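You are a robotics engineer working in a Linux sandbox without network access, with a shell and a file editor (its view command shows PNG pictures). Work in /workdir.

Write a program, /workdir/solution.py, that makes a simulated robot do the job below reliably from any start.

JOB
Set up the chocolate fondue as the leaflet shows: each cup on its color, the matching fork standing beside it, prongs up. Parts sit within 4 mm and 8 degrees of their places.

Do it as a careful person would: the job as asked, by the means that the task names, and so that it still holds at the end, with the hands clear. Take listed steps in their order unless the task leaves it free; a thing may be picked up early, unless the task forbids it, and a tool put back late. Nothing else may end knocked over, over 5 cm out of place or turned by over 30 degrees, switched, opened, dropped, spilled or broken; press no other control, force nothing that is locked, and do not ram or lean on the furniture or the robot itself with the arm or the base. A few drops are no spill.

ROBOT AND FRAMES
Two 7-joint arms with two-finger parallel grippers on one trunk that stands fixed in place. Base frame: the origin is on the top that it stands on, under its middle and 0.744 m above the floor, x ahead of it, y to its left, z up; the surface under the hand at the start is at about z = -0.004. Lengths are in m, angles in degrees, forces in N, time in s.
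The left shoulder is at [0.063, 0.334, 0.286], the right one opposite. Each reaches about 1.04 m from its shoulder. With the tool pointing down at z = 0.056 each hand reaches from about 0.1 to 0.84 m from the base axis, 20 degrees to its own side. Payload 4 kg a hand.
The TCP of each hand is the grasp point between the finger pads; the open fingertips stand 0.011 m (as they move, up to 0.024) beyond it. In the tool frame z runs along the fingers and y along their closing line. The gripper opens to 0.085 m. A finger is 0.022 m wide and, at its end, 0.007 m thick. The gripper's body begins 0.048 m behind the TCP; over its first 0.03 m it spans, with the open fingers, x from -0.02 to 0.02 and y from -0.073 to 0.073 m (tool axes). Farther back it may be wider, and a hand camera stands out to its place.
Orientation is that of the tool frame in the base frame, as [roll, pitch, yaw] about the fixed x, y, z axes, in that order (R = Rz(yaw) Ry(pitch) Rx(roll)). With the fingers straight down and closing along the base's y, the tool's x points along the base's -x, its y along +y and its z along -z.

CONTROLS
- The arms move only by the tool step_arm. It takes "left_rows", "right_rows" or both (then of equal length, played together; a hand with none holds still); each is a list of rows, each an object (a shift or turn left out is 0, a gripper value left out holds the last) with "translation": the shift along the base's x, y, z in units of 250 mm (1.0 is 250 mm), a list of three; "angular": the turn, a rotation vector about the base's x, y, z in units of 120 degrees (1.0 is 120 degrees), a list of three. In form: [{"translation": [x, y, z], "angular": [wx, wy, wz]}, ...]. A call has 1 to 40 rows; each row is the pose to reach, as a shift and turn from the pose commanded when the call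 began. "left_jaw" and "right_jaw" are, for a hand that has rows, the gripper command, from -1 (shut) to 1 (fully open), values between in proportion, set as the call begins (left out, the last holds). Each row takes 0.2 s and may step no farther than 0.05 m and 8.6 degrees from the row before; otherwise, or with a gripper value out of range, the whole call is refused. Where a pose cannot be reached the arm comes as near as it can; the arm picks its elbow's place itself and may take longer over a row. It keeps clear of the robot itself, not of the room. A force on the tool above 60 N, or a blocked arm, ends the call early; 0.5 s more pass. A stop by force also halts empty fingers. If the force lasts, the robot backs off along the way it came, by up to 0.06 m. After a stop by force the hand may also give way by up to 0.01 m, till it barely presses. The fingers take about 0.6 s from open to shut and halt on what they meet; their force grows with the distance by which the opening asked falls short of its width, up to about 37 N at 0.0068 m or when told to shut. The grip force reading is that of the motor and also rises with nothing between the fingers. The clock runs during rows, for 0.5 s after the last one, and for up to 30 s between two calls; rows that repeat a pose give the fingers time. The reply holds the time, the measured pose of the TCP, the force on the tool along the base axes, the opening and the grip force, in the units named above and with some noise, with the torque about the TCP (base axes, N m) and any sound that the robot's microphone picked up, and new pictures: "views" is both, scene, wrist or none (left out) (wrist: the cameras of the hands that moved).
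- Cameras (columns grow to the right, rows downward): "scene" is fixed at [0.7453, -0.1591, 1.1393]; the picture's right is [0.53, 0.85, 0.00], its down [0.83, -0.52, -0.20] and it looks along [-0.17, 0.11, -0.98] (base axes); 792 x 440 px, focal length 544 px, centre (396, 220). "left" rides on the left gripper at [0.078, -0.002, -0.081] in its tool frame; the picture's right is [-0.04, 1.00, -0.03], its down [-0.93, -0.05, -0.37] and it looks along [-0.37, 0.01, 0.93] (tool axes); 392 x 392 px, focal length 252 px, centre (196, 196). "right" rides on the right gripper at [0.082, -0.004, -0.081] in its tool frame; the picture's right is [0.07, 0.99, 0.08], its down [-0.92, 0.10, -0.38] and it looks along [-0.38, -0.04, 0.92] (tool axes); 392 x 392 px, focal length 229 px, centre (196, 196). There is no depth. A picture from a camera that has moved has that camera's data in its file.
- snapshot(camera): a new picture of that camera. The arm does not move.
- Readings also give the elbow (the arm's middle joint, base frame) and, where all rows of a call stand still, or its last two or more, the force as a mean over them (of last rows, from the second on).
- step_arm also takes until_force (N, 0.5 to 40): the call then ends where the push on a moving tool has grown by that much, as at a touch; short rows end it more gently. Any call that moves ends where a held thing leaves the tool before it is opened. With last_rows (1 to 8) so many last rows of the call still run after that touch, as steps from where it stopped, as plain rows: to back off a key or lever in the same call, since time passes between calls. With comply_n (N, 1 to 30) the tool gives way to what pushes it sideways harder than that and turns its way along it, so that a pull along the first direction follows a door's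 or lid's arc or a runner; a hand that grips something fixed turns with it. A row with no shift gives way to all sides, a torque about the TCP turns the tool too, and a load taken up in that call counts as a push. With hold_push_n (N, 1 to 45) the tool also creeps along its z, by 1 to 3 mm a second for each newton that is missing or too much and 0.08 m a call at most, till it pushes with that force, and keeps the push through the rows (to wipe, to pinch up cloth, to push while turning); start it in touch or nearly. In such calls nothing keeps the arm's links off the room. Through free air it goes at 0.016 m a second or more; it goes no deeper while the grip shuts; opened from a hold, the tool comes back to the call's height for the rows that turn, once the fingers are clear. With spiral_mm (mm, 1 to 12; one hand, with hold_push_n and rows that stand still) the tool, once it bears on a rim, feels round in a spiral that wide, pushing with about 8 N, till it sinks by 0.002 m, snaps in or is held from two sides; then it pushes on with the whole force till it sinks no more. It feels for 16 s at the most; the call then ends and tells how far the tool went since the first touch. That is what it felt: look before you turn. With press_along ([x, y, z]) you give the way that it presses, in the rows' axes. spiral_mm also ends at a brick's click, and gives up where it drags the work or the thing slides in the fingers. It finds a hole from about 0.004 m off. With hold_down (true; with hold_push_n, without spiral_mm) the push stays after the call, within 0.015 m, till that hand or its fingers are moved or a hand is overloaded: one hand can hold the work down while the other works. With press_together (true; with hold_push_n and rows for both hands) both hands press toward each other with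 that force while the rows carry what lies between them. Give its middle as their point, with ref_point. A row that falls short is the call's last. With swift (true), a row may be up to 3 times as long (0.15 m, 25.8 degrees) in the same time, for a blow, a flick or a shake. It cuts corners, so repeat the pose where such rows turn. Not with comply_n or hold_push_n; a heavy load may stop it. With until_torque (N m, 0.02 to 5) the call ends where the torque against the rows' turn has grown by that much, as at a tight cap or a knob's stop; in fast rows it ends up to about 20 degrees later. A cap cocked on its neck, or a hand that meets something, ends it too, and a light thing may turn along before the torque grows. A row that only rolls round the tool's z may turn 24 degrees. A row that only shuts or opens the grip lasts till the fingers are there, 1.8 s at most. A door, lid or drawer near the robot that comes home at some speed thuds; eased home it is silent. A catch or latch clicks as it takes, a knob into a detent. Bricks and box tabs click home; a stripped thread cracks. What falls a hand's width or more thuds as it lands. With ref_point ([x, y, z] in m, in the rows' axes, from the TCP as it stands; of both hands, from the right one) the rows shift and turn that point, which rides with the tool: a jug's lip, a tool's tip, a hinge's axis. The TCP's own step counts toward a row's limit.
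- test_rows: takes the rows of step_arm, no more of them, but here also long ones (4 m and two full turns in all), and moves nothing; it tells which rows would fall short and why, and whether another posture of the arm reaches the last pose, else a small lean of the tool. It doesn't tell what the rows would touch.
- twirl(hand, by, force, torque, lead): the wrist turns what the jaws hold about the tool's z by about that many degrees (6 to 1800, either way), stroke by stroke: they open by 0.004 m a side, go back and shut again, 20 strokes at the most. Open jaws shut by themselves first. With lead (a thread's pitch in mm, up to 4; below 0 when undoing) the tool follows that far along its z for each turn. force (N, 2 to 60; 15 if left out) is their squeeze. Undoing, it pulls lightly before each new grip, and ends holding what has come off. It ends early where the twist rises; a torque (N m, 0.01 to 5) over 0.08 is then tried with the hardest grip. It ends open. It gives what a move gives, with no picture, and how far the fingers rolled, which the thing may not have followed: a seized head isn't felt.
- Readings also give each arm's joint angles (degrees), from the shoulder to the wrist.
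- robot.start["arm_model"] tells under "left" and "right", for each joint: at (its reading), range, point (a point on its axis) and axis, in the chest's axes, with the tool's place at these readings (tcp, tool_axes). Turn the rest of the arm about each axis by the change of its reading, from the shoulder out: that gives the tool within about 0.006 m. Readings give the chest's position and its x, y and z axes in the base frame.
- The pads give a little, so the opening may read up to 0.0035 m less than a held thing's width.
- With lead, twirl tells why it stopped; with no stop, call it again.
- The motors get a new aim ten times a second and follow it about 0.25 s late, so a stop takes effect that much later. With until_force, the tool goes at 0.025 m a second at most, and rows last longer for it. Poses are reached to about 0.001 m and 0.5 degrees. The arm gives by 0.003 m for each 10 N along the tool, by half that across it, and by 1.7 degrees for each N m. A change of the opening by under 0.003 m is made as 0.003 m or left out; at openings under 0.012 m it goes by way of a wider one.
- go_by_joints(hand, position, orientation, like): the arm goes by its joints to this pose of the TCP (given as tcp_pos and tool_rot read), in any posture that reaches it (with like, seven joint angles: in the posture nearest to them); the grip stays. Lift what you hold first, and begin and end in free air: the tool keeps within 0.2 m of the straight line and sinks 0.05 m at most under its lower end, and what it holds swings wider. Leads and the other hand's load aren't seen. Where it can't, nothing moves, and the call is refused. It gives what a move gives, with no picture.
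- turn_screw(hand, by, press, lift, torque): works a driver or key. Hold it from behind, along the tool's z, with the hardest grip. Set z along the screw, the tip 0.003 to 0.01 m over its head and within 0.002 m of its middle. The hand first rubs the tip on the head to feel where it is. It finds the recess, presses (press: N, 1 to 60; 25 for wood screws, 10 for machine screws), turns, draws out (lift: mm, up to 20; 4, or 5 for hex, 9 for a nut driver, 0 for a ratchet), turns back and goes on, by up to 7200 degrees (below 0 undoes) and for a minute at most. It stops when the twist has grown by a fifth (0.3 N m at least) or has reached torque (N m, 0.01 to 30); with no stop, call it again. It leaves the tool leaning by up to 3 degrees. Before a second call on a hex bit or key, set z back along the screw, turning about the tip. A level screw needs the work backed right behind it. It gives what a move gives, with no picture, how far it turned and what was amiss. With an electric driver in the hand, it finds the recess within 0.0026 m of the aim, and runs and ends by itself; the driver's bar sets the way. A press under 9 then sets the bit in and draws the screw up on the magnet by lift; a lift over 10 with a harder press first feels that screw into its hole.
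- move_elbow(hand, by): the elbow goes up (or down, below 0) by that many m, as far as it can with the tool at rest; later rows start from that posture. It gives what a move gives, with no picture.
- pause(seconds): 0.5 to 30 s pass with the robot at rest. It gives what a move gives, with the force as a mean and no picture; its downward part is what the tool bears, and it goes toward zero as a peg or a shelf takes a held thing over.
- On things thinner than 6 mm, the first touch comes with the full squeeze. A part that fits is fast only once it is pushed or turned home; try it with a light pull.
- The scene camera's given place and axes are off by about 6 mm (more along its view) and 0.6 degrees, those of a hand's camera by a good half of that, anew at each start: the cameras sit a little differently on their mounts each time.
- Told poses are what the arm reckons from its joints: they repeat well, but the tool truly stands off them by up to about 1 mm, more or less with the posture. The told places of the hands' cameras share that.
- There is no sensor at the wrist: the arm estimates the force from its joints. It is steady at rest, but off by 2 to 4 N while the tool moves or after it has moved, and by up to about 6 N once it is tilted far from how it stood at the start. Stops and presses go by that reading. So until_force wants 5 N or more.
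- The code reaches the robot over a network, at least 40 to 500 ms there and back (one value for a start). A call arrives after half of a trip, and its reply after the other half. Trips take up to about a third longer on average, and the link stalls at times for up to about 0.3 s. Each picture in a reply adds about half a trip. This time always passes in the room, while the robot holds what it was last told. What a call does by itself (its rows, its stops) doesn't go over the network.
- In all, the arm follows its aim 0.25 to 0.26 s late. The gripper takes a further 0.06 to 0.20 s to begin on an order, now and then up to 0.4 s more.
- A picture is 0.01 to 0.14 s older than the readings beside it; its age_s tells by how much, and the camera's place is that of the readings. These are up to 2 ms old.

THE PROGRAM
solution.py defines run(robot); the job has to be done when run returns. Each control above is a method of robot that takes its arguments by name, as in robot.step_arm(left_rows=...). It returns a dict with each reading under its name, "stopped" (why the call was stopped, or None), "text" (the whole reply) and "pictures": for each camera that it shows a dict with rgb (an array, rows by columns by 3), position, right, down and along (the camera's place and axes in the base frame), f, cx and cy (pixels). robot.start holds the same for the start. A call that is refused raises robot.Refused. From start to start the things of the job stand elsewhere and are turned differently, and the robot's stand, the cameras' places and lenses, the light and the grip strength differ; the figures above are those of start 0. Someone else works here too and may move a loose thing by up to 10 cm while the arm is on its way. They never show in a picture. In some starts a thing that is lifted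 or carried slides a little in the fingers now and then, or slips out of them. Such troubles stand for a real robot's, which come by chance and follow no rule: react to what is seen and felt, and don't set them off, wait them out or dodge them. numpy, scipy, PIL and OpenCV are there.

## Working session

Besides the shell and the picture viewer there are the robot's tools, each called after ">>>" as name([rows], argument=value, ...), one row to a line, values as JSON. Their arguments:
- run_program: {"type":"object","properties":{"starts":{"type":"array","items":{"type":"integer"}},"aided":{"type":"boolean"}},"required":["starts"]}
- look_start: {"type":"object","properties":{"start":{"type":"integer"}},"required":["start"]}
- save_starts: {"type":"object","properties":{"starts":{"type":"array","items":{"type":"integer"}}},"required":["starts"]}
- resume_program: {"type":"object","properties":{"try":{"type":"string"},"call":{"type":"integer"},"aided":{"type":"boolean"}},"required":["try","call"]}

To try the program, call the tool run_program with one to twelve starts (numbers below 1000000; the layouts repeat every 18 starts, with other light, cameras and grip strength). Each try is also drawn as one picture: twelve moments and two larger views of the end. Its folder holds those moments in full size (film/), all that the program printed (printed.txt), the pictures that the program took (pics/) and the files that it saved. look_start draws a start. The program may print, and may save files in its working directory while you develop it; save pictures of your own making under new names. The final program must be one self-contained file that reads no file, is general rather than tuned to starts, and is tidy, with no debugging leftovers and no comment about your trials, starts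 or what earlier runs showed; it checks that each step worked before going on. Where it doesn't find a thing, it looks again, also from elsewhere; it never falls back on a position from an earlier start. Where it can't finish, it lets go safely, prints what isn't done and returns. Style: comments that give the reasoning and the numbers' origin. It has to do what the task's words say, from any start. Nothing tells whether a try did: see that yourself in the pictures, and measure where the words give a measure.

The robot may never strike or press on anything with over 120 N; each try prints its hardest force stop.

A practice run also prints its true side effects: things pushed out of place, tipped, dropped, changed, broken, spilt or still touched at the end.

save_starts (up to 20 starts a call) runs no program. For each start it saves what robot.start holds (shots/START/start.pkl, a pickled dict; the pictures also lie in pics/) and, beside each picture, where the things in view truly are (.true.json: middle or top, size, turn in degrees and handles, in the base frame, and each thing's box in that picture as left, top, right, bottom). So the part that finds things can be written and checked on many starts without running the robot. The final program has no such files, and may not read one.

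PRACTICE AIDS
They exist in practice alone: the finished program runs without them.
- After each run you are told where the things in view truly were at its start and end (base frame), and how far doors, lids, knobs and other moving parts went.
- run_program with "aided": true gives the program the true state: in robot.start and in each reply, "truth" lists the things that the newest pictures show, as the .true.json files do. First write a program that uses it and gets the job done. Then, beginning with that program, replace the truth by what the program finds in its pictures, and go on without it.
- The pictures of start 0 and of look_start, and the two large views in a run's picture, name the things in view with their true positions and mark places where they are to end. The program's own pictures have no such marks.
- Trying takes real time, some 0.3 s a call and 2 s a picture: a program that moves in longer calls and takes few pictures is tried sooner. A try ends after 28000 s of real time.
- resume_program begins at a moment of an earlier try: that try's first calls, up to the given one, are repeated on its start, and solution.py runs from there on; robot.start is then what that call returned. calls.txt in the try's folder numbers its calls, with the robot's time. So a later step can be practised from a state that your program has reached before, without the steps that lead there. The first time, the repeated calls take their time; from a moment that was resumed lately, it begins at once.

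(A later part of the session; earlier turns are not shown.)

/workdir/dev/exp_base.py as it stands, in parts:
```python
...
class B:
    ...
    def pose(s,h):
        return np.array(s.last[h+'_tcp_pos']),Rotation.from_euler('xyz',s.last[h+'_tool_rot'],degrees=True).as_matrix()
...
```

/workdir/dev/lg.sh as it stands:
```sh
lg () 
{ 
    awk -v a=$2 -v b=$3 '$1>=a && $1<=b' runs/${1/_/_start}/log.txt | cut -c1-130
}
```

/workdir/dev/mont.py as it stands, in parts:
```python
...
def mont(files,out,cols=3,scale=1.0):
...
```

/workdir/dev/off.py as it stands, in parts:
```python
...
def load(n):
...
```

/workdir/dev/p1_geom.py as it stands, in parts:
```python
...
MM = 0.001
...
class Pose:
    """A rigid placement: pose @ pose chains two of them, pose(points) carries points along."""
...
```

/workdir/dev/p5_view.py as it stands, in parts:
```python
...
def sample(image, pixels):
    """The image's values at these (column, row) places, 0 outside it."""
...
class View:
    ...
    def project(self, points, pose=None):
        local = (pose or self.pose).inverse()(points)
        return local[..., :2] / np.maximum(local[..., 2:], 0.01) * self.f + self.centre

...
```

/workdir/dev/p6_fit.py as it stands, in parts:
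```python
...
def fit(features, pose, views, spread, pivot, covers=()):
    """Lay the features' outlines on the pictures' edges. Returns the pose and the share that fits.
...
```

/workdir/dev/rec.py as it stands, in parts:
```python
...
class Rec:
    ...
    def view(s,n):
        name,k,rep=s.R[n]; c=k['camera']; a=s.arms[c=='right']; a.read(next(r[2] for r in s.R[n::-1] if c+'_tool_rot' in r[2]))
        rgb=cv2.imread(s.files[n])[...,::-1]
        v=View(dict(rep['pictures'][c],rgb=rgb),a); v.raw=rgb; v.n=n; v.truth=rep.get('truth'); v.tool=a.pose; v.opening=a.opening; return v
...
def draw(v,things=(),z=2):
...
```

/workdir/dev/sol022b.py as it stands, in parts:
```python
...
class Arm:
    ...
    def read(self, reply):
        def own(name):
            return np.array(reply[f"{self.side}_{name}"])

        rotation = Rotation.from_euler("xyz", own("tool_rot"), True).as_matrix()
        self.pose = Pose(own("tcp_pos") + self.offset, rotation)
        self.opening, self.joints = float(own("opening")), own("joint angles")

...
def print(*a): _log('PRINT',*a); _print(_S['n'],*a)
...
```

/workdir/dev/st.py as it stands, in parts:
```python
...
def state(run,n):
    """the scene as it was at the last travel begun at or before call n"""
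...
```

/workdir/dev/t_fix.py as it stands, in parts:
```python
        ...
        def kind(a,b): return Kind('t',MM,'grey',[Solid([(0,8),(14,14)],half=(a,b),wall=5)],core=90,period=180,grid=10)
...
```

```bash
cd /workdir && cat dev/st.py; cat dev/calls.py; ls; ls tries 2>/dev/null | tail -20
```

```text
exec(open('dev/rec.py').read())
def state(run,n):
    """the scene as it was at the last travel begun at or before call n"""
    d='runs/'+run.replace('_','_start'); ST=pickle.load(open(d+'/states.pkl','rb')); s=ST[max(k for k in ST if k<=n)]
    r=Rec(run); sc=Scene(r.arms); size=s['size']; K=sc.kinds=catalogue(size); sc.leaflets=[]; sc.rec=r
    for nm,half,p,R in s['fx']:
        t=Thing(tray(half/MM) if nm=='tray' else K[nm],Pose(p,R))
        if nm=='table': sc.table=t
        elif nm=='board': sc.board=t
        elif nm!='pillar': getattr(sc,nm+'s').append(t)
    for nm,pose,seat,sink,play,seated,origin in s['parts']:
        P=Part(K[nm],seat/size,sink/size,play/MM); P.pose=pose and Pose(*pose); P.seated=seated; P.origin=origin and Pose(*origin); sc.parts.append(P)
    for a,(aim,j,o,load,me,off) in zip(sc.arms,s['arms']):
        a.correct(me,off); a.pose=a.aim=Pose(*aim); a.joints=j; a.opening=o; a.load=load and Thing(K[load[0]],Pose(*load[1]))
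    return sc,sc.arms[s['side']=='right'],Pose(*s['goal'])
import pickle,sys,numpy as np
np.set_printoptions(suppress=True,linewidth=200)
R=pickle.load(open('runs/'+sys.argv[1].replace('_','_start')+'/rec.pkl','rb'))
for rg in sys.argv[2:]:
  a,b=map(int,rg.split('-'))
  for n in range(a,min(b+1,len(R))):
    name,k,rep=R[n]; s=k.get('hand') or k.get('camera') or ('left' if 'left_rows' in k else 'right')
    if name=='snapshot': print(n,'snap',s); continue
    ex=f"like{np.round(k['like']).astype(int)} to{np.round(k['position'],3)}" if 'like' in k else f"r{len(k.get(s+'_rows',[]))}"+(' feel' if 'until_force' in k else '')+(f" jaw{k[s+'_jaw']:.2f}" if s+'_jaw' in k else '')
    if isinstance(rep,str): print(n,s[0],ex,'REFUSED',rep[:60]); continue
    print(n,s[0],f"{rep['clock']:.0f}s",ex,'>',np.round(rep[s+'_tcp_pos'],3),np.round(rep[s+'_joint angles']).astype(int),'F',np.round(rep[s+'_contact_force']).astype(int),f"o{rep[s+'_opening']*1000:.1f}",(rep['stopped'] or '')[-70:] if 'until_force' not in k else '')
dev
pics
runs
shots
solution.py
start0
```

```bash
cd /workdir && . dev/lg.sh; lg 026_103 556 2000 | grep -v "check_grip\|fit take\|fit_board" | grep -i "post\|PRINT\|HEARD" | tail -30; ls runs/026_start103; python3 - <<'E'
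import pickle
R=pickle.load(open('runs/026_start103/rec.pkl','rb'))
for n,(name,k,rep) in enumerate(R):
    if not isinstance(rep,str) and rep.get('truth') and rep.get('pictures') and n>440:
        ps=[(t['name'],[round(x,3) for x in t['centre']],t['tilt']) for t in rep['truth'] if 'post' in t['name']]
        if ps and (n<520 or n>len(R)-25): print(n,ps)
E
```

```text
 642  1205 PRINT DROP green fork [ 0.358 -0.329  0.053]
 646  1210 PRINT green fork: dropped
 846  1614 PRINT The fondue is set up.
calls.txt
film
film.png
log.txt
pics
printed.txt
rec.pkl
solution.py
states.pkl
452 [('stand post', [0.419, -0.019, 0.032], 70), ('stand post', [0.435, -0.019, 0.038], 0), ('stand post', [0.584, 0.39, 0.034], 0), ('stand post', [0.542, -0.077, 0.038], 0)]
457 [('stand post', [0.419, -0.019, 0.032], 70), ('stand post', [0.435, -0.019, 0.038], 0), ('stand post', [0.584, 0.39, 0.034], 0), ('stand post', [0.542, -0.077, 0.038], 0)]
466 [('stand post', [0.419, -0.019, 0.032], 70), ('stand post', [0.435, -0.019, 0.038], 0), ('stand post', [0.518, 0.006, 0.098], 1), ('stand post', [0.542, -0.077, 0.038], 0)]
471 [('stand post', [0.419, -0.019, 0.032], 70), ('stand post', [0.435, -0.019, 0.038], 0), ('stand post', [0.518, 0.005, 0.038], 0), ('stand post', [0.542, -0.077, 0.038], 0)]
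476 [('stand post', [0.419, -0.019, 0.032], 70), ('stand post', [0.435, -0.019, 0.038], 0), ('stand post', [0.518, 0.005, 0.038], 0), ('stand post', [0.542, -0.077, 0.038], 0)]
485 [('stand post', [0.419, -0.019, 0.032], 70), ('stand post', [0.435, -0.019, 0.038], 0), ('stand post', [0.518, 0.005, 0.038], 0), ('stand post', [0.542, -0.077, 0.038], 0)]
490 [('stand post', [0.419, -0.019, 0.032], 70), ('stand post', [0.435, -0.019, 0.038], 0), ('stand post', [0.518, 0.005, 0.038], 0), ('stand post', [0.542, -0.077, 0.038], 0)]
496 [('stand post', [0.419, -0.019, 0.032], 70), ('stand post', [0.435, -0.019, 0.038], 0), ('stand post', [0.518, 0.005, 0.038], 0), ('stand post', [0.542, -0.077, 0.038], 0)]
502 [('stand post', [0.419, -0.019, 0.032], 70), ('stand post', [0.435, -0.019, 0.038], 0), ('stand post', [0.518, 0.005, 0.038], 0), ('stand post', [0.542, -0.077, 0.038], 0)]
510 [('stand post', [0.419, -0.019, 0.032], 70), ('stand post', [0.435, -0.019, 0.038], 0), ('stand post', [0.518, 0.005, 0.038], 0), ('stand post', [0.542, -0.077, 0.038], 0)]
513 [('stand post', [0.419, -0.019, 0.032], 70), ('stand post', [0.435, -0.019, 0.038], 0), ('stand post', [0.518, 0.005, 0.038], 0), ('stand post', [0.542, -0.077, 0.038], 0)]
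516 [('stand post', [0.419, -0.019, 0.032], 70), ('stand post', [0.435, -0.019, 0.038], 0), ('stand post', [0.518, 0.005, 0.038], 0), ('stand post', [0.542, -0.077, 0.038], 0)]
826 [('stand post', [0.419, -0.019, 0.032], 70), ('stand post', [0.435, -0.019, 0.038], 0), ('stand post', [0.518, 0.005, 0.038], 0), ('stand post', [0.542, -0.077, 0.038], 0)]
837 [('stand post', [0.419, -0.019, 0.032], 70), ('stand post', [0.435, -0.019, 0.038], 0), ('stand post', [0.518, 0.005, 0.038], 0), ('stand post', [0.542, -0.077, 0.038], 0)]
840 [('stand post', [0.419, -0.019, 0.032], 70), ('stand post', [0.435, -0.019, 0.038], 0), ('stand post', [0.518, 0.005, 0.038], 0), ('stand post', [0.542, -0.077, 0.038], 0)]
843 [('stand post', [0.419, -0.019, 0.032], 70), ('stand post', [0.435, -0.019, 0.038], 0), ('stand post', [0.518, 0.005, 0.038], 0), ('stand post', [0.542, -0.077, 0.038], 0)]
```

```bash
cd /workdir && . dev/lg.sh; lg 026_103 200 380 | grep -v "feel left 2[01]" | cut -c1-120 | tail -90; python3 - <<'E'
import pickle
R=pickle.load(open('runs/026_start103/rec.pkl','rb'))
last=None
for n,(name,k,rep) in enumerate(R):
    if not isinstance(rep,str) and rep.get('truth') and rep.get('pictures') and n<460:
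        ps=[([round(x,3) for x in t['centre']],t['tilt']) for t in rep['truth'] if 'stand post' == t['name']]
        if ps and ps!=last and n>200: print(n,ps)
        last=ps
E
```

```text
 287   515   find purple fork [0.8, 0.61, 0.59] [ 0.445 -0.325  0.001]
 287   515   find post [0.76, 0.21, 0.19, 0.19, 0.17, 0.17] [0.585 0.39  0.035]
 287   515   fit sightings 0.07 v3 [-0.   0.1 -0.3] [0. 0. 0.]
 287   515     post err[  6.5 -66.3   0.3] tilt 0/0 yaw 89/-81
 287   515   fit sightings 0.07 v5 [-0.  -0.2 -1.6] [0. 0. 0.]
 287   515     post err[-32.9 -65.8  -0.9] tilt 0/0 yaw 89/-81
 287   515   fit sightings 0.13 v4 [-1.8  0.4  1. ] [0. 0. 0.]
 287   515     post err[  5.6 -26.5   1.7] tilt 0/0 yaw 89/-81
 287   515   fit sightings 0.08 v5 [-0.1  0.1 -1.4] [0. 0. 0.]
 287   515     post err[-32.2 -26.   -0.7] tilt 0/0 yaw 89/-81
 287   515   find tray [0.87, 0.54, 0.5] [ 0.426 -0.38  -0.002]
 287   515   tray 0.92 [0.14643259 0.11293259 0.        ] [ 0.427 -0.38  -0.009]
 287   515   find tray [0.6, 0.29, 0.23] [ 0.537  0.279 -0.004]
 287   515   tray 0.84 [0.14593259 0.10893259 0.        ] [ 0.537  0.282 -0.009]
 287   515     post err[ 0.9 -0.2  0.4] tilt 0/0 yaw 0/-81
 287   515     rest err[0.4 0.5 0.3] tilt 0/0 yaw 86/-94
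 287   515     pot err[ 0.6 -0.1  0.1] tilt 0/0 yaw 102/103
 287   515     red fork err[ 0.4  0.3 -0.5] tilt 90/90 yaw 167/-102
 287   515     orange fork err[ 0.6 -0.4 -0.5] tilt 90/90 yaw -11/79
 287   515     yellow fork err[ 0.1  0.2 -0.5] tilt 90/90 yaw 167/-102
 287   515     green fork 
 287   515     blue fork 
 287   515     purple fork 
 287   515 SEARCH post
 308   594     post err[0.9 0.3 1.5] tilt 88/90 yaw -119/20
 308   594 SEARCHED post [ 0.447 -0.05   0.021] err[0.9 0.3 1.5] tilt 88/90 yaw -119/20
 319   627 FIND_BOARD
 319   627   fit fit_board 0.71 v3 [ 0.  -0.1 -0. ] [0. 0. 0.]
 319   627   fit fit_board 0.71 v3 [-0. -0. -0.] [0. 0. 0.]
 319   627   fit fit_board 0.70 v3 [-4.6  0.4  0. ] [0.  0.  3.4]
 319   627   fit fit_board 0.71 v3 [-0.  0.  0.] [ 0.  0. -0.]
 319   627   fit inspect 0.69 v3 [-0.7  1.  -0. ] [0.9 0.7 0.1]
 319   627     red cup err[ 0.3 -0.2  0. ] tilt 1/0 yaw 1/-136
 319   627   inspect red cup True 0.17
 319   627   fit inspect 0.64 v3 [ 0.3 -0.3  0.2] [ 0.8 -0.3 -0.1]
 319   627     orange cup err[0.1 0.2 0.3] tilt 1/0 yaw -15/80
 319   627   inspect orange cup True 0.11
 319   627   fit inspect 0.66 v3 [ 0.5 -0.1  0.2] [ 0.5  0.4 -0.1]
 319   627     yellow cup err[ 0.4 -0.1  0.3] tilt 1/0 yaw -14/-123
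 319   627   inspect yellow cup True 0.14
 319   627   fit inspect 0.74 v3 [ 0.3 -0.4  0.1] [-0.7 -0.7 -0. ]
 319   627     green cup err[-0.   0.5  0.2] tilt 1/0 yaw 60/55
 319   627   inspect green cup True 0.12
 319   627   fit inspect 0.69 v3 [ 0.7 -0.2  0.2] [-1.1 -0.5  0.2]
 319   627     blue cup 
 319   627   inspect blue cup True 0.2
 319   627   fit inspect 0.62 v3 [ 0.4 -0.5  0.3] [-0.8  0.2 -0.2]
 319   627     purple cup 
 319   627   inspect purple cup True 0.1
 319   627   fit inspect 0.92 v3 [ 0.2 -0.2  0.2] [-0.1 -0.1 -0. ]
 319   627     tea light err[1.1 0.2 0.2] tilt 0/0 yaw -29/154
 319   627   inspect tea light True 0.15
 319   627   fit inspect 0.78 v3 [-0.3  0.5 -0. ] [ 0.2 -0.3 -0. ]
 319   627     post err[0.3 0.4 0.2] tilt 0/0 yaw 45/120
 319   627   inspect post True 0.05
 319   627   fit inspect 0.75 v3 [-0.1  0.1 -0. ] [-0.3 -0.  -0. ]
 319   627     post err[0.8 0.5 0.2] tilt 0/0 yaw -15/-112
 319   627   inspect post True 0.07
 319   627 TAKE post right [ 0.447 -0.05   0.021] tilt 48
 324   645   fit take 0.67 v1 [ 0.  -0.3 -0. ] [ 0.   0.  -0.1]
 324   645     post err[1.  0.  1.5] tilt 88/90 yaw -119/20
 326   651   feel left -0.3 [-0.3 -0.2]
 327   652   shut 0.0111 38.9
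 328   653   took 0.0111
 334   663   fit check_grip 0.09 v1 [-0.1 -0.  -0.3] [ 0.   0.1 -0. ]
 334   663   fit check_grip 0.11 v1 [-0.  -0.1 -0.9] [-0. -0. -0.]
 334   663   fit check_grip 0.11 v1 [-0.3 -0.1 -1.1] [-0.  -0.5 -0. ]
 334   663     grip 0.0111 err[-2.8  0.7 -0.3] tilt 0/6 yaw -59/116
 334   663   fit fit_board 0.84 v1 [ 0.3 -1.6  0. ] [0.  0.  0.1]
 339   668   fit check_grip 0.09 v1 [-0.1  0.  -0.3] [0.  0.1 0. ]
 339   668   fit check_grip 0.09 v1 [-0.   0.  -0.9] [0. 0. 0.]
 339   668   fit check_grip 0.09 v1 [ 0.2 -0.  -0.8] [ 0.   0.4 -0. ]
 339   668     grip 0.0111 err[-2.5  1.  -0.4] tilt 0/5 yaw -59/116
 339   668   fit fit_board 0.83 v1 [ 0.4 -1.9  0. ] [0.  0.  0.1]
 362   696   fit check_grip 0.13 v1 [-0.   0.1 -0.1] [0. 0. 0.]
 362   696   fit check_grip 0.13 v1 [ 0.   0.1 -0.2] [ 0. -0.  0.]
 362   696   fit check_grip 0.13 v1 [ 1.3  0.  -0.8] [ 0.  -1.2  0. ]
 362   696     grip 0.0111 err[-2.8  0.3 -0.4] tilt 0/5 yaw -60/116
 362   696   fit fit_board 0.84 v1 [ 0.7 -2.   0.1] [0.  0.  0.1]
 362   696   fit fit_board 0.80 v1 [ 0.7 -2.3  0.1] [0.  0.  0.3]
 376   720 FIND_BOARD
 376   720   fit fit_board 0.78 v3 [ 0.1 -2.8  0. ] [0.  0.  0.7]
 376   720   fit fit_board 0.77 v3 [0. 0. 0.] [0. 0. 0.]
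 376   720   fit fit_board 0.74 v3 [ -3.  -10.9   0. ] [ 0.   0.  -0.4]
 376   720   fit fit_board 0.78 v3 [-0.  0.  0.] [0. 0. 0.]
 378   724   fit check_grip 0.15 v1 [-0.   0.2 -0.1] [0. 0. 0.]
 378   724   fit check_grip 0.16 v1 [-0.   0.2 -0.3] [ 0. -0.  0.]
 378   724   fit check_grip 0.22 v1 [ 7.   0.3 -3. ] [ 0.1 -6.6  0. ]
 378   724     grip 0.0111 err[-1.7  0.8 -0. ] tilt 0/4 yaw -59/116
 378   724   fit fit_board 0.84 v1 [ 0.3  0.3 -0.1] [0. 0. 0.]
222 [([0.455, -0.101, 0.098], 0), ([0.551, 0.324, 0.034], 0), ([0.584, 0.39, 0.034], 0), ([0.551, 0.363, 0.034], 0)]
227 [([0.456, -0.102, 0.038], 0), ([0.551, 0.324, 0.034], 0), ([0.584, 0.39, 0.034], 0), ([0.551, 0.363, 0.034], 0)]
239 [([0.456, -0.102, 0.038], 0), ([0.551, 0.324, 0.034], 0), ([0.584, 0.39, 0.034], 0), ([0.539, -0.078, 0.098], 0)]
244 [([0.456, -0.102, 0.038], 0), ([0.551, 0.324, 0.034], 0), ([0.584, 0.39, 0.034], 0), ([0.539, -0.079, 0.038], 0)]
262 [([0.456, -0.102, 0.038], 0), ([0.446, -0.05, 0.019], 90), ([0.584, 0.39, 0.034], 0), ([0.539, -0.079, 0.038], 0)]
334 [([0.425, -0.006, 0.15], 89), ([0.436, -0.019, 0.098], 6), ([0.584, 0.39, 0.034], 0), ([0.542, -0.077, 0.038], 0)]
339 [([0.426, -0.006, 0.151], 89), ([0.437, -0.019, 0.099], 5), ([0.584, 0.39, 0.034], 0), ([0.542, -0.077, 0.038], 0)]
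362 [([0.427, -0.006, 0.151], 89), ([0.438, -0.019, 0.098], 5), ([0.584, 0.39, 0.034], 0), ([0.542, -0.077, 0.038], 0)]
368 [([0.487, -0.046, 0.216], 57), ([0.495, -0.058, 0.162], 34), ([0.584, 0.39, 0.034], 0), ([0.542, -0.077, 0.038], 0)]
372 [([0.404, -0.1, 0.191], 29), ([0.436, -0.081, 0.151], 62), ([0.584, 0.39, 0.034], 0), ([0.542, -0.077, 0.038], 0)]
376 [([0.485, -0.052, 0.216], 57), ([0.481, -0.039, 0.163], 34), ([0.584, 0.39, 0.034], 0), ([0.542, -0.077, 0.038], 0)]
378 [([0.428, -0.006, 0.151], 89), ([0.438, -0.019, 0.098], 4), ([0.584, 0.39, 0.034], 0), ([0.542, -0.077, 0.038], 0)]
452 [([0.419, -0.019, 0.032], 70), ([0.435, -0.019, 0.038], 0), ([0.584, 0.39, 0.034], 0), ([0.542, -0.077, 0.038], 0)]
```

```bash
cd /workdir && . dev/lg.sh; grep -n "ALIGN\|PRINT" runs/026_start99/log.txt | cut -c1-100; awk '/ALIGN green/{f=1} f{print; if(++c>45) exit}' runs/026_start99/log.txt | cut -c1-120
```

```text
60:  82   171 PRINT DROP red cup [0.54  0.253 0.103]
62:  86   176 PRINT red cup: dropped
382: 451   798 PRINT DROP green fork [ 0.572 -0.12   0.18 ]
385: 455   803 PRINT green fork: dropped
533: 640  1160 ALIGN blue fork
541: 652  1181 ALIGN orange fork
548: 661  1195 ALIGN green fork
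567: 695  1250 PRINT green fork: its prongs could not be turned
632: 747  1341 ALIGN green fork
651: 781  1398 PRINT green fork: its prongs could not be turned
716: 832  1487 ALIGN green fork
735: 866  1544 PRINT green fork: its prongs could not be turned
826: 949  1678 ALIGN green fork
839: 972  1715 ALIGN purple fork
846: 984  1738 ALIGN red fork
853: 994  1754 ALIGN yellow fork
911:1021  1808 PRINT The fondue is set up.
 661  1195 ALIGN green fork
 664  1199   fit align_prongs 0.36 v1 [-0.5 -1.  -0. ] [0.1 0.4 0. ]
 664  1199   fit align_prongs 0.46 v1 [ 0.4 -0.1 -0.1] [-0.1  1.2  0. ]
 664  1199     green fork 
 666  1202   feel left 18.1 [ 0.9 -0.3]
 672  1211   fit align_prongs 0.68 v1 [-0.5 -0.1 -0. ] [ 0.3 -0.4  0. ]
 672  1211   fit align_prongs 0.53 v1 [-0.  -0.1 -0. ] [ 0.4 -0.1  0. ]
 672  1211     green fork 
 674  1215   feel left -0.6 [0.4 0.2]
 675  1216   shut 0.0 29.0
 682  1229   fit align_prongs 0.22 v1 [-1.2  1.7  0. ] [-0.2 -0.1  0. ]
 682  1229   fit align_prongs 0.34 v1 [-2.   0.7  0.1] [-1.  -0.8 -0. ]
 682  1229     green fork 
 684  1234   feel left -0.2 [ 0.  -0.1]
 685  1235   shut 0.0 29.2
 691  1245   fit align_prongs 0.47 v1 [ 1.2 -0.1 -0.1] [0.3 0.7 0. ]
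 691  1245   fit align_prongs 0.51 v1 [ 1.3  0.3 -0. ] [-0.4  2.4  0. ]
 691  1245     green fork 
 693  1248   feel left 12.9 [ 0.3 -1.3]
 695  1250 PRINT green fork: its prongs could not be turned
 724  1286 FIND_BOARD
 724  1286   fit fit_board 0.69 v6 [-0.  -0.1  0. ] [0.  0.  0.1]
 724  1286   fit fit_board 0.69 v6 [ 0. -0.  0.] [0. 0. 0.]
 724  1286   fit fit_board 0.64 v6 [-0.2 12.4  0. ] [0.  0.  0.2]
 724  1286   fit fit_board 0.69 v6 [0.1 0.1 0. ] [0. 0. 0.]
 724  1286   find block [0.85, 0.5, 0.32] [0.504 0.48  0.005]
 724  1286   find tray [0.75, 0.69, 0.52] [ 0.529 -0.281  0.002]
 724  1286   tray 0.89 [0.16743259 0.11093259 0.        ] [ 0.548 -0.28  -0.007]
 724  1286   find tray [0.61, 0.4, 0.35] [0.493 0.407 0.   ]
 724  1286   tray 0.87 [0.15493259 0.11593259 0.        ] [ 0.486  0.407 -0.007]
 736  1320 FIND_BOARD
 736  1320   fit fit_board 0.75 v3 [-0.   0.2  0. ] [ 0.  0. -0.]
 736  1320   fit fit_board 0.75 v3 [-0.  0.  0.] [ 0.  0. -0.]
 736  1320   fit fit_board 0.74 v3 [  3.  -11.1   0. ] [0.  0.  0.1]
 736  1320   fit fit_board 0.75 v3 [-0.  -0.1  0. ] [0. 0. 0.]
 736  1320   fit inspect 0.70 v3 [-0.1 -0.   0.2] [-0.5  0.5 -0.2]
 736  1320     red cup err[-0.5 -0.2  0.5] tilt 1/0 yaw 38/90
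 736  1320   inspect red cup True 0.24
 736  1320   fit inspect 0.68 v3 [-0.  -0.2  0.3] [-0.7  0.4 -0.2]
 736  1320     orange cup err[-0.3 -1.4  0.5] tilt 1/0 yaw 127/61
 736  1320   inspect orange cup True 0.32
 736  1320   fit inspect 0.74 v3 [-0.1  0.1  0.1] [0.5 1.4 0.2]
 736  1320     yellow cup err[-1.1 -0.7  0.3] tilt 1/0 yaw -82/98
 736  1320   inspect yellow cup True 0.32
 736  1320   fit inspect 0.80 v3 [-0.1  0.1  0.4] [-0.4 -0.2 -0. ]
 736  1320     green cup err[ 0.7 -0.2  0.6] tilt 0/0 yaw 52/-67
```

```bash
cd /workdir && cat dev/rec.py | head -60; python3 dev/calls.py 026_99 661-695 | cut -c1-170; python3 - <<'E'
import pickle
R=pickle.load(open('runs/026_start99/rec.pkl','rb'))
last=None
for n,(name,k,rep) in enumerate(R):
    if not isinstance(rep,str) and rep.get('truth') and rep.get('pictures') and n>440:
        ps=[(t['name'],[round(x,4) for x in t['centre']],t['tilt'],round(t['yaw'])) for t in rep['truth'] if 'fork' in t['name'] and t['centre'][0]>0.66]
        if ps and ps!=last: print(n,ps)
        last=ps
E
```

```text
exec(open('dev/off.py').read())
import os
class Rec:
    """views of a recorded try; cal() calibrates on the survey pictures"""
    def __init__(s,d):
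        s.d=d=d if '/' in d else 'runs/'+d.replace('_','_start'); s.R=pickle.load(open(d+'/rec.pkl','rb'))
        s.arms=[Arm(NS(start=s.R[0][2]),x) for x in('left','right')]
        s.shots=[n for n,r in enumerate(s.R) if r[0]=='snapshot']
        s.files=dict(zip(s.shots,sorted(glob.glob(d+'/pics/*.png'),key=lambda f:int(f.split('/')[-1].split('_')[0]))[3:]))
        s.first=min([n for n,r in enumerate(s.R) if any(k.endswith('_jaw') and v<.99 for k,v in r[1].items())]+[9999])
    def view(s,n):
        name,k,rep=s.R[n]; c=k['camera']; a=s.arms[c=='right']; a.read(next(r[2] for r in s.R[n::-1] if c+'_tool_rot' in r[2]))
        rgb=cv2.imread(s.files[n])[...,::-1]
        v=View(dict(rep['pictures'][c],rgb=rgb),a); v.raw=rgb; v.n=n; v.truth=rep.get('truth'); v.tool=a.pose; v.opening=a.opening; return v
    def survey_views(s): return [s.view(n) for n in s.shots if n<s.first]
    def cal(s):
        f=s.d+'/cal.pkl'
        if not os.path.exists(f):
            V=s.survey_views(); size=.965*MM
            b,col,m=locate_board(V,Scene.AREA,dict.fromkeys(COLOURS,.012),size)[:3]; b,size,sh=calibrate(s.arms,V,b.shifted(18*MM*Z),size)
            pickle.dump((b.p,b.R,size,col,[(a.mount_error,a.offset) for a in s.arms]),open(f,'wb'))
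        p,R,s.size,s.colours,e=pickle.load(open(f,'rb')); s.board=Pose(p,R); s.K=catalogue(s.size); s.table=p[2]-24*s.size
        for a,x in zip(s.arms,e): a.correct(*x)
        return s
def draw(v,things=(),z=2):
    im=cv2.resize(v.raw[...,::-1],None,fx=z,fy=z,interpolation=cv2.INTER_CUBIC); im=(255*(im/255.)**.7).astype('u1')
    for k,p in things:
        if (p(k.middle)-v.pose.p)@v.pose.axis<.03: continue
        for pts,look in k.features+k.pointer:
            on,n=outline(pts,p,v); uv=v.project(p(on))
            for u,f in zip(uv,sample(v.free,uv)):
                if np.abs(u).max()<2000: cv2.circle(im,tuple(((u+.5)*z-.5).round().astype(int).tolist()),1,(255,255,0) if f else (0,0,255),-1)
    cv2.putText(im,str(getattr(v,'n','')),(2,14),0,.5,(0,255,255),1)
    return im
def crop(v,k,p,size=300,pad=25,look=None):
    """outline points coloured by the weight they get"""
    uv=v.project(p(k.solids[0].points)); c=(uv.min(0)+uv.max(0))/2; h=min((uv.max(0)-uv.min(0)).max()/2+pad,200); z=size/2/h
    M=np.array([[z,0,size/2-z*c[0]],[0,z,size/2-z*c[1]]]); im=cv2.warpAffine(np.ascontiguousarray(v.raw[...,::-1]),M,(size,size),flags=cv2.INTER_CUBIC); im=(255*(im/255.)**.7).astype('u1')
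    e=Edges(k.features,p,v,v.free,3); o,w=e.nearest(np.full(len(e.points),.2))
    for u,ww in zip(e.pixels@M[:,:2].T+M[:,2],w): cv2.circle(im,tuple(u.round().astype(int).tolist()),2,(0,int(255*ww),int(255*(1-ww))),-1)
    cv2.putText(im,f"{v.arm.side[0]}{getattr(v,'n','')} {w.mean() if len(w) else 0:.2f}",(2,14),0,.5,(0,255,255),1)
    return im
def scenefile(n):
    size,fx,parts=pickle.load(open(f'dev/scene{n}.pkl','rb')); K=catalogue(size)
    return [(K[nm],Pose(*p)) for nm,p,*_ in parts if p]
661 l 1195s r2 > [0.368 0.073 0.24 ] [ 41  16   2 100  -1  64 -32] F [-1 -2  1] o23.9 
662 l 1196s r1 jaw-0.44 > [0.368 0.073 0.24 ] [ 41  16   2 100  -1  64 -32] F [-1 -2  1] o23.9 
663 l 1199s like[ 22  42   0  56   4  67 -16] to[0.69  0.096 0.254] > [0.69  0.096 0.253] [ 22  42   0  56   4  68 -16] F [ 0 -1  0] o23.9 
664 snap left
665 l 1200s r1 > [0.69  0.096 0.218] [ 22  43   0  60   4  62 -16] F [ 0 -2  0] o23.9 
666 l 1202s r13 feel > [0.691 0.095 0.212] [ 22  44   0  61   4  61 -16] F [ 0 -2  2] o23.9 
667 l 1203s r1 jaw-0.44 > [0.691 0.095 0.212] [ 22  44   0  61   4  61 -16] F [ 0 -2  2] o23.9 
668 l 1204s r2 > [0.69  0.095 0.257] [ 22  42   0  55   4  68 -16] F [ 1 -3  2] o23.9 
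669 l 1205s r1 jaw-0.44 > [0.69  0.096 0.257] [ 22  42   0  55   4  68 -16] F [ 1 -3  2] o23.9 
670 l 1208s like[18 49  0 41 -6 81 34] to[0.696 0.097 0.251] > [0.696 0.097 0.251] [17 49  0 41 -6 82 34] F [ 0 -1  0] o23.9 
671 l 1211s like[ 13  56   0  28 -15  94  83] to[0.695 0.1   0.254] > [0.695 0.1   0.255] [ 12  56  -3  28 -12  93  82] F [ 1 -1  1] o23.9 
672 snap left
673 l 1212s r1 > [0.695 0.1   0.219] [ 13  56  -2  35 -14  88  84] F [ 0 -3  3] o23.9 
674 l 1215s r13 feel > [0.696 0.1   0.193] [ 12  56  -2  38 -14  84  85] F [ 1 -1  1] o23.9 
675 l 1216s r1 jaw-1.00 > [0.695 0.1   0.194] [ 12  56  -2  39 -14  84  85] F [-1 -1  2] o0.0 
676 l 1218s r1 jaw-0.44 > [0.695 0.1   0.194] [ 12  56  -2  39 -14  84  85] F [-1 -1  2] o23.9 
677 l 1219s r2 > [0.695 0.1   0.239] [ 12  56  -2  31 -13  91  83] F [ 1 -2  0] o23.9 
678 l 1220s r1 jaw-0.44 > [0.695 0.1   0.239] [ 12  56  -2  31 -14  91  83] F [ 1 -2  1] o23.9 
679 l 1223s like[17 54 -1 34 -4 88 32] to[0.691 0.098 0.235] > [0.691 0.097 0.236] [18 54  0 34 -5 88 32] F [ 1 -1  1] o23.9 
680 l 1226s like[ 22  52  -1  38   5  86 -17] to[0.69  0.096 0.241] > [0.69  0.096 0.241] [ 23  52   2  38   3  86 -16] F [ 1 -2  0] o23.9 
681 l 1229s like[ 27  50   0  41  14  83 -66] to[0.691 0.092 0.254] > [0.692 0.092 0.254] [ 27  50   2  40  12  83 -65] F [ 1 -2  1] o23.9 
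682 snap left
683 l 1230s r1 > [0.69  0.092 0.218] [ 28  50   2  46  12  77 -66] F [ 0 -2  0] o23.9 
684 l 1234s r13 feel > [0.691 0.092 0.194] [ 28  51   2  49  12  73 -67] F [ 0 -2  0] o23.9 
685 l 1235s r1 jaw-1.00 > [0.691 0.092 0.194] [ 28  51   2  49  12  73 -67] F [ 0 -2 -1] o0.0 
686 l 1236s r1 jaw-0.44 > [0.691 0.092 0.194] [ 28  51   2  49  12  73 -67] F [ 0 -2 -1] o23.9 
687 l 1237s r2 > [0.691 0.092 0.239] [ 28  50   2  43  12  81 -65] F [ 1 -2  0] o23.9 
688 l 1238s r1 jaw-0.44 > [0.691 0.092 0.239] [ 28  50   2  43  12  81 -65] F [ 1 -2  0] o23.9 
689 l 1241s like[ 22  47   1  48   1  76 -13] to[0.689 0.096 0.241] > [0.69  0.095 0.241] [ 22  47   1  47   1  76 -13] F [ 1 -3 -1] o23.9 
690 l 1245s like[16 44  0 52 -9 72 38] to[0.692 0.099 0.254] > [0.692 0.099 0.255] [16 44  0 52 -9 72 38] F [ 1 -2  1] o23.9 
691 snap left
692 l 1246s r1 > [0.692 0.099 0.217] [16 45 -1 57 -9 66 39] F [ 0 -2  0] o23.9 
693 l 1248s r12 feel > [0.692 0.098 0.207] [16 46 -1 58 -9 65 39] F [ 0 -3  2] o23.7 
694 l 1249s r1 jaw-0.44 > [0.691 0.098 0.207] [16 46 -1 58 -9 64 39] F [ 1 -4  1] o23.7 
695 l 1250s r2 > [0.692 0.1   0.251] [16 44 -1 52 -8 72 38] F [ 0 -2  2] o23.9 
```

```bash
cd /workdir && . dev/lg.sh; lg 026_99 530 580 | grep -v "fit check\|fit_board"| cut -c1-110 | tail -32; OMP_NUM_THREADS=1 python3 - <<'E'
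exec(open('dev/st.py').read())
sc,arm,goal=state('026_99',664)
f=[p for p in sc.parts if p.kind.name=='green fork'][0]
g=sc.board.pose@f.seat
print(g.p,f.pose.p,f.pose.axis, g(185*f.kind.size*Z))
for n in (664,672,682,691):
    print([ (t['name'],t['centre'],t['tilt'],t['yaw']) for t in sc.rec.R[n][2]['truth'] if 'fork' in t['name']])
mont([draw(sc.rec.view(n),[(f.kind,g)],2) for n in (664,672,682,691)],'/tmp/a.png',2,0.8)
E
```

```text
 535   986   fit take 0.85 v1 [ 0.1 -0.2 -0. ] [-0.  -0.  -0.1]
 535   986   fit take 0.84 v1 [-0.2 -0.1  0. ] [-0.   0.   0.4]
 535   986     purple fork 
 537   992   feel left 0.5 [0.7 0.2]
 538   994   shut 0.0115 35.9
 539   995   took 0.0115
 547  1008     grip 0.0115 
 549  1014   feel left 7.1 [ 0.9 -0.3]
 552  1016   fit inspect 0.83 v1 [-1.  -0.1 -0.1] [-0.3  0.1  0. ]
 552  1016   fit inspect 0.88 v1 [-0.9 -0.7  0.1] [ 0.3  0.3 -0.2]
 552  1016     purple fork 
 552  1016   inspect purple fork True 0.34
 552  1016 TAKE red fork left [ 0.553 -0.298  0.003] tilt 28
 559  1030   fit take 0.89 v1 [-0.3 -0.1 -0. ] [-0.   0.   0.3]
 559  1030   fit take 0.88 v1 [-0.1 -0.1  0. ] [ 0.  -0.   0.4]
 559  1030     red fork err[-0.1 -0.8 -0.7] tilt 90/90 yaw -176/-86
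 561  1035   feel left -1.2 [-0.3  0.3]
 562  1036   shut 0.0115 36.0
 563  1037   took 0.0115
 569  1048     grip 0.0115 err[-0.6 -0.2 -0.3] tilt 0/0 yaw -97/-7
 571  1052   feel left 8.2 [ 0.2 -0.2]
 574  1054   fit inspect 0.88 v1 [ 0.3  0.8 -0. ] [ 0.3 -0.   0. ]
 574  1054   fit inspect 0.80 v1 [0.1 1.  0.1] [ 0.4 -0.4 -0.2]
 574  1054     red fork err[ 0.1  1.5 -0. ] tilt 1/0 yaw -97/-8
 574  1054   inspect red fork True 0.57
 574  1054 TAKE yellow fork right [ 0.558 -0.372  0.003] tilt 34
 580  1067   fit take 0.87 v1 [ 0.6 -0.7 -0.1] [-0.  0. -0.]
 580  1067   fit take 0.86 v1 [-0.8 -0.   0. ] [-0.  0. -0.]
 580  1067     yellow fork err[ 0.1 -0.2 -0.8] tilt 90/90 yaw -176/-86
[ 0.69465694  0.09512062 -0.00064208] [ 0.6942171   0.09608114 -0.00069447] [ 0.00739381 -0.0069557   0.99994847] [0.69465694 0.09512062 0.18353462]
[('red fondue fork', [0.377, 0.136, 0.094], 0, -8.0), ('orange fondue fork', [0.368, 0.073, 0.094], 0, -7.0), ('yellow fondue fork', [0.36, 0.01, 0.094], 0, -157.0)]
[('red fondue fork', [0.377, 0.136, 0.094], 0, -8.0), ('orange fondue fork', [0.368, 0.073, 0.094], 0, -7.0), ('yellow fondue fork', [0.36, 0.01, 0.094], 0, -157.0)]
[('red fondue fork', [0.377, 0.136, 0.094], 0, -8.0), ('orange fondue fork', [0.368, 0.073, 0.094], 0, -7.0), ('yellow fondue fork', [0.36, 0.01, 0.094], 0, -157.0)]
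[('red fondue fork', [0.377, 0.136, 0.094], 0, -8.0), ('orange fondue fork', [0.368, 0.073, 0.094], 0, -7.0), ('yellow fondue fork', [0.36, 0.01, 0.094], 0, -157.0)]
```

View /tmp/a.png

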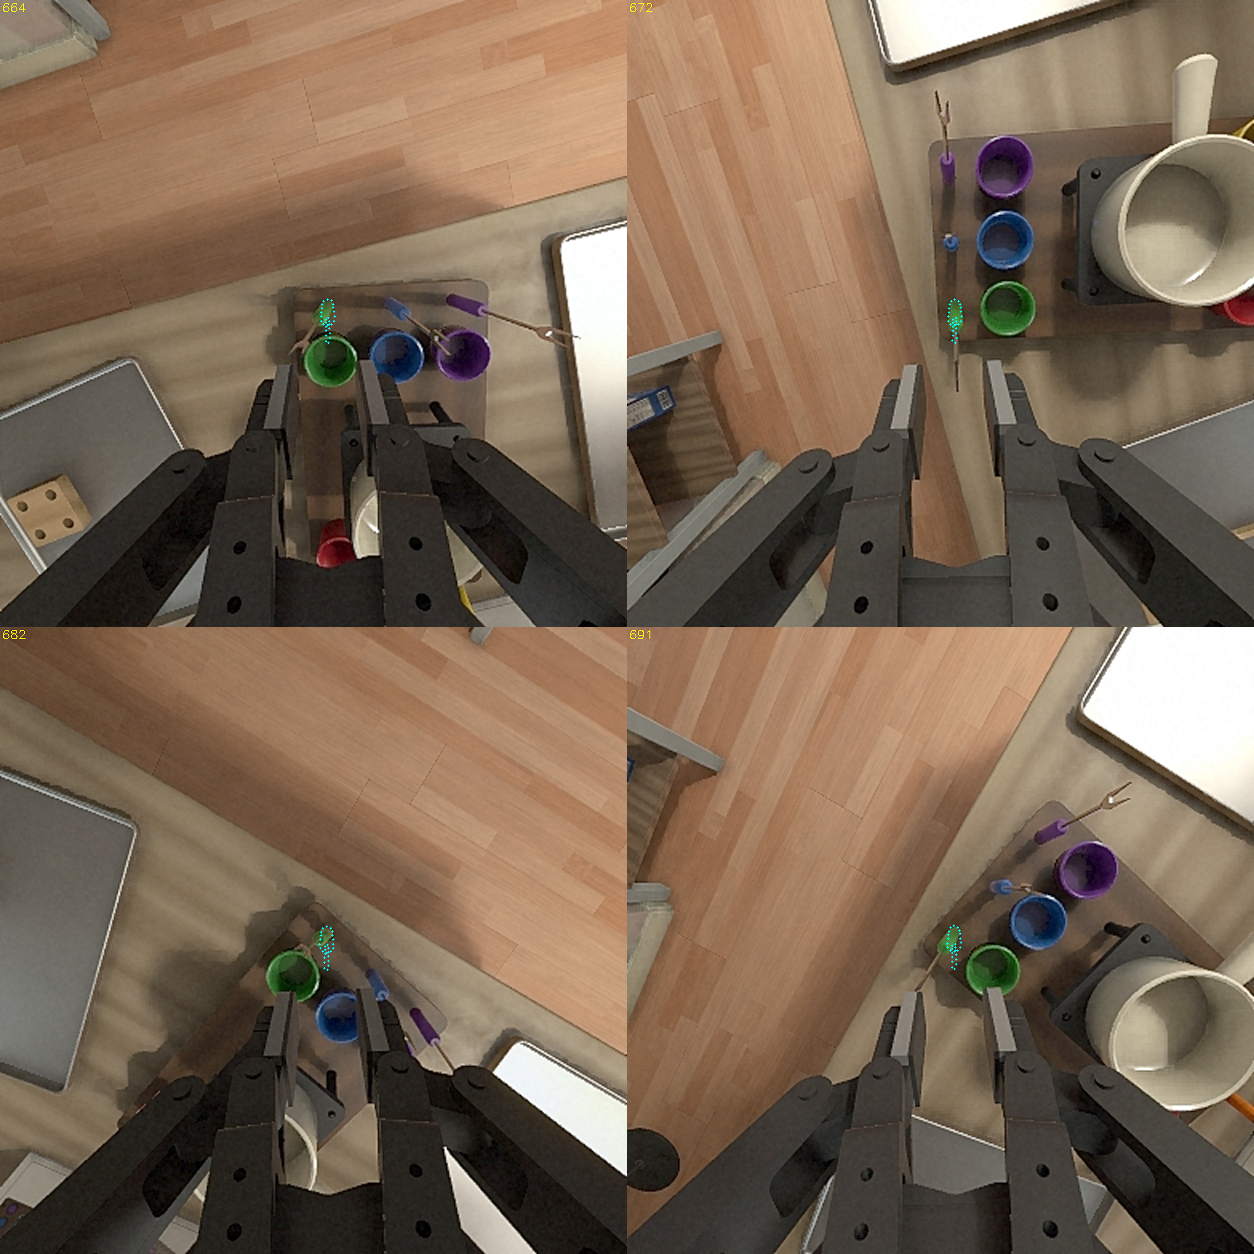

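```bash
cd /workdir && . dev/lg.sh; lg 026_99 455 1100 | grep -B3 "inspect green fork" | grep -v "green fork $" | cut -c1-110; lg 026_99 925 972 | tail -32 | cut -c1-110
```

```text
 527   968   fit inspect 0.62 v1 [-0.1  1.7 -0. ] [0.2 0.2 0. ]
 527   968   fit inspect 0.67 v1 [ 0.   0.1 -0. ] [0.2 0.2 0. ]
 527   968   inspect green fork True 0.17
--
 747  1341   fit inspect 0.48 v3 [ 2.  -0.1 -0. ] [0.7 0.8 0. ]
 747  1341   fit inspect 0.39 v3 [ 0.3 -0.  -0. ] [-0.7  0.5  0. ]
 747  1341   inspect green fork True 0.55
--
 832  1487   fit inspect 0.44 v3 [ 0.9  0.5 -0. ] [-0.1  1.2 -0. ]
 832  1487   fit inspect 0.48 v3 [ 0.1  1.3 -0. ] [-0.9  0.8  0. ]
 832  1487   inspect green fork True 0.96
--
 918  1637   fit inspect 0.63 v3 [ 1.1  2.  -0. ] [-0.5 -0.   0. ]
 918  1637   fit inspect 0.56 v3 [ 0.1  0.1 -0. ] [-1.3  0.9 -0. ]
 918  1637   inspect green fork False 1.53
--
 949  1678   fit inspect 0.87 v1 [-0.7 -1.4  0.1] [-0.2 -0.6 -0.1]
 949  1678   fit inspect 0.78 v1 [0.3 0.4 0.1] [-0.   1.  -0.1]
 949  1678   inspect green fork True 0.31
--
1018  1799   fit inspect 0.71 v3 [-0.4 -0.5 -0.1] [-1.   0.  -0.1]
1018  1799   fit inspect 0.77 v3 [ 0.   0.2 -0.1] [0.9 0.8 0. ]
1018  1799   inspect green fork True 0.12
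 930  1657   fit check_grip 0.34 v1 [-0.  -0.6  1.2] [-0.1 -0.  -0.1]
 930  1657   fit check_grip 0.38 v1 [-7.5 -0.3  2.6] [-0.  10.9 -0. ]
 930  1657     grip 0.0129 
 930  1657   fit fit_board 0.80 v1 [-0.2 -0.2  0.1] [ 0.  0. -0.]
 932  1660   feel left 24.6 [ 0.1 -0.5]
 935  1661   fit check_grip 0.50 v1 [-0.1 -0.2  0.4] [-0.1 -0.  -0. ]
 935  1661   fit check_grip 0.55 v1 [ 0.1 -0.3  1.9] [-0.1 -0.  -0. ]
 935  1661   fit check_grip 0.56 v1 [-1.6 -0.1  3.3] [-0.1  8.1 -0. ]
 935  1661     grip 0.0129 
 935  1661   fit fit_board 0.80 v1 [ 0.1 -0.   0.1] [ 0.  0. -0.]
 937  1664   feel left 26.6 [0.  0.4]
 940  1668   feel left 26.4 [0.1 0.3]
 943  1671   feel left 26.6 [0.4 0.4]
 946  1676   feel left 8.8 [0.2 0.1]
 949  1678   fit inspect 0.87 v1 [-0.7 -1.4  0.1] [-0.2 -0.6 -0.1]
 949  1678   fit inspect 0.78 v1 [0.3 0.4 0.1] [-0.   1.  -0.1]
 949  1678     green fork 
 949  1678   inspect green fork True 0.31
 949  1678 ALIGN green fork
 950  1679   shut 0.0255 0.0
 955  1686   fit align_prongs 0.39 v1 [-0.1 -1.4 -0. ] [0.5 0.  0. ]
 955  1686   fit align_prongs 0.47 v1 [-0.2 -0.   0. ] [-0.   0.3  0. ]
 955  1686     green fork 
 957  1690   feel left 0.4 [-0.   0.4]
 958  1691   shut 0.008 35.8
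 966  1703   fit align_prongs 0.57 v1 [-0.4 -1.9  0.1] [-0.2  0.7 -0. ]
 966  1703   fit align_prongs 0.61 v1 [ 0.2 -0.1  0. ] [-1.1  0.8 -0. ]
 966  1703     green fork 
 968  1707   feel left -0.3 [-0.1 -0.1]
 969  1708   shut 0.0021 29.0
 972  1715   aligned None
 972  1715 ALIGN purple fork
```

```bash
cd /workdir && OMP_NUM_THREADS=1 python3 - <<'E'
exec(open('dev/st.py').read())
np.set_printoptions(suppress=True)
sc,arm,goal=state('026_99',664)
f=[p for p in sc.parts if p.kind.name=='green fork'][0]
g=sc.board.pose@f.seat
ims=[]
for n in sc.rec.shots:
    if 520<n<760:
        v=sc.rec.view(n)
        if sample(v.free,v.project(g(60*MM*Z))):
            feats=[(np.maximum(p,(-1,-1,f.sunk)),l) for p,l in f.kind.features]
            out=[]
            for ft in (feats,feats+f.kind.pointer):
                p,s=fit(ft,g,[v],(.7,.7,.3,3,3,0),Pose(g(10*MM*Z)))
                out.append(f"{s:.2f} head off {((p(180*MM*Z)-g(180*MM*Z))*1000).round(1)}")
            print(n,*out, 'stiff',round(fit(feats+f.kind.pointer,g,[v],(.7,.7,.3,.3,.3,0),Pose(g(10*MM*Z)))[1],2))
            if n<665: ims.append(draw(v,[(f.kind,p)],2))
mont(ims[:6],'/tmp/a.png',3,0.6)
E
```

```text
522 0.02 head off [ -3.1 -16.5  -0.8] 0.16 head off [-14.2   5.7  -0.7] stiff 0.26
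527 0.63 head off [ 0.6  5.8 -0.1] 0.67 head off [ 1.2  5.2 -0.1] stiff 0.67
547 0.67 head off [-6.4  3.9 -0. ] 0.64 head off [-7.2  3.5 -0.1] stiff 0.61
552 0.55 head off [-6.1  5.4 -0.1] 0.58 head off [-8.6  2.4 -0.2] stiff 0.53
596 0.73 head off [-5.2  1.3 -0.1] 0.69 head off [-5.2  2.7 -0.1] stiff 0.62
600 0.70 head off [-5.7 12.5 -0.6] 0.67 head off [-4.5 13.3 -0.6] stiff 0.44
604 0.78 head off [-1.2 17.2 -0.9] 0.74 head off [12.3 14.9 -1.1] stiff 0.16
615 0.74 head off [-3.8  3.9 -0.1] 0.69 head off [-3.1  7.5 -0.2] stiff 0.64
619 0.68 head off [-11.4   8.9  -0.6] 0.63 head off [-12.5   9.6  -0.8] stiff 0.48
623 0.74 head off [ 0.9 17.5 -0.9] 0.71 head off [13.7 14.9 -1.1] stiff 0.17
646 0.72 head off [ 3.2  9.7 -0.3] 0.64 head off [ 7.9  3.  -0.2] stiff 0.5
664 0.59 head off [ 5.3 11.5 -0.5] 0.50 head off [ 9.6 13.2 -0.8] stiff 0.47
672 0.68 head off [-1.7 -0.3 -0. ] 0.53 head off [-0.8 -0.5 -0. ] stiff 0.54
682 0.36 head off [ 4.8 17.  -0.9] 0.44 head off [ 4.1 18.  -1. ] stiff 0.17
691 0.66 head off [11.9 -1.5 -0.4] 0.53 head off [13.2  1.7 -0.5] stiff 0.39
703 0.78 head off [11.9 18.  -1.3] 0.77 head off [11.  18.  -1.3] stiff 0.25
709 0.67 head off [-1.2  7.4 -0.2] 0.64 head off [-2.2  8.8 -0.3] stiff 0.34
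724 0.82 head off [ 1.7 -6.  -0.1] 0.82 head off [ 1.7 -6.  -0.1] stiff 0.78
730 0.72 head off [ 3.3 10.6 -0.4] 0.71 head off [ 2.3  9.5 -0.3] stiff 0.63
733 0.77 head off [-5.1 13.4 -0.6] 0.75 head off [-0.9 14.5 -0.7] stiff 0.3
736 0.59 head off [-1.1 18.9 -1.1] 0.61 head off [-0.9 19.5 -1.1] stiff 0.18
741 0.70 head off [ 6.8  0.8 -0.1] 0.53 head off [ 6.7 -1.6 -0.1] stiff 0.49
744 0.55 head off [-4.3 12.1 -0.5] 0.60 head off [ 4.  15.5 -0.7] stiff 0.28
747 0.50 head off [ 7.5 10.  -0.5] 0.39 head off [12.8  5.4 -0.5] stiff 0.2
750 0.57 head off [14.  13.1 -1.1] 0.40 head off [ 1.5  2.9 -0. ] stiff 0.43
758 0.68 head off [ 6.2  1.1 -0.1] 0.54 head off [ 6.5  0.5 -0.1] stiff 0.51
```

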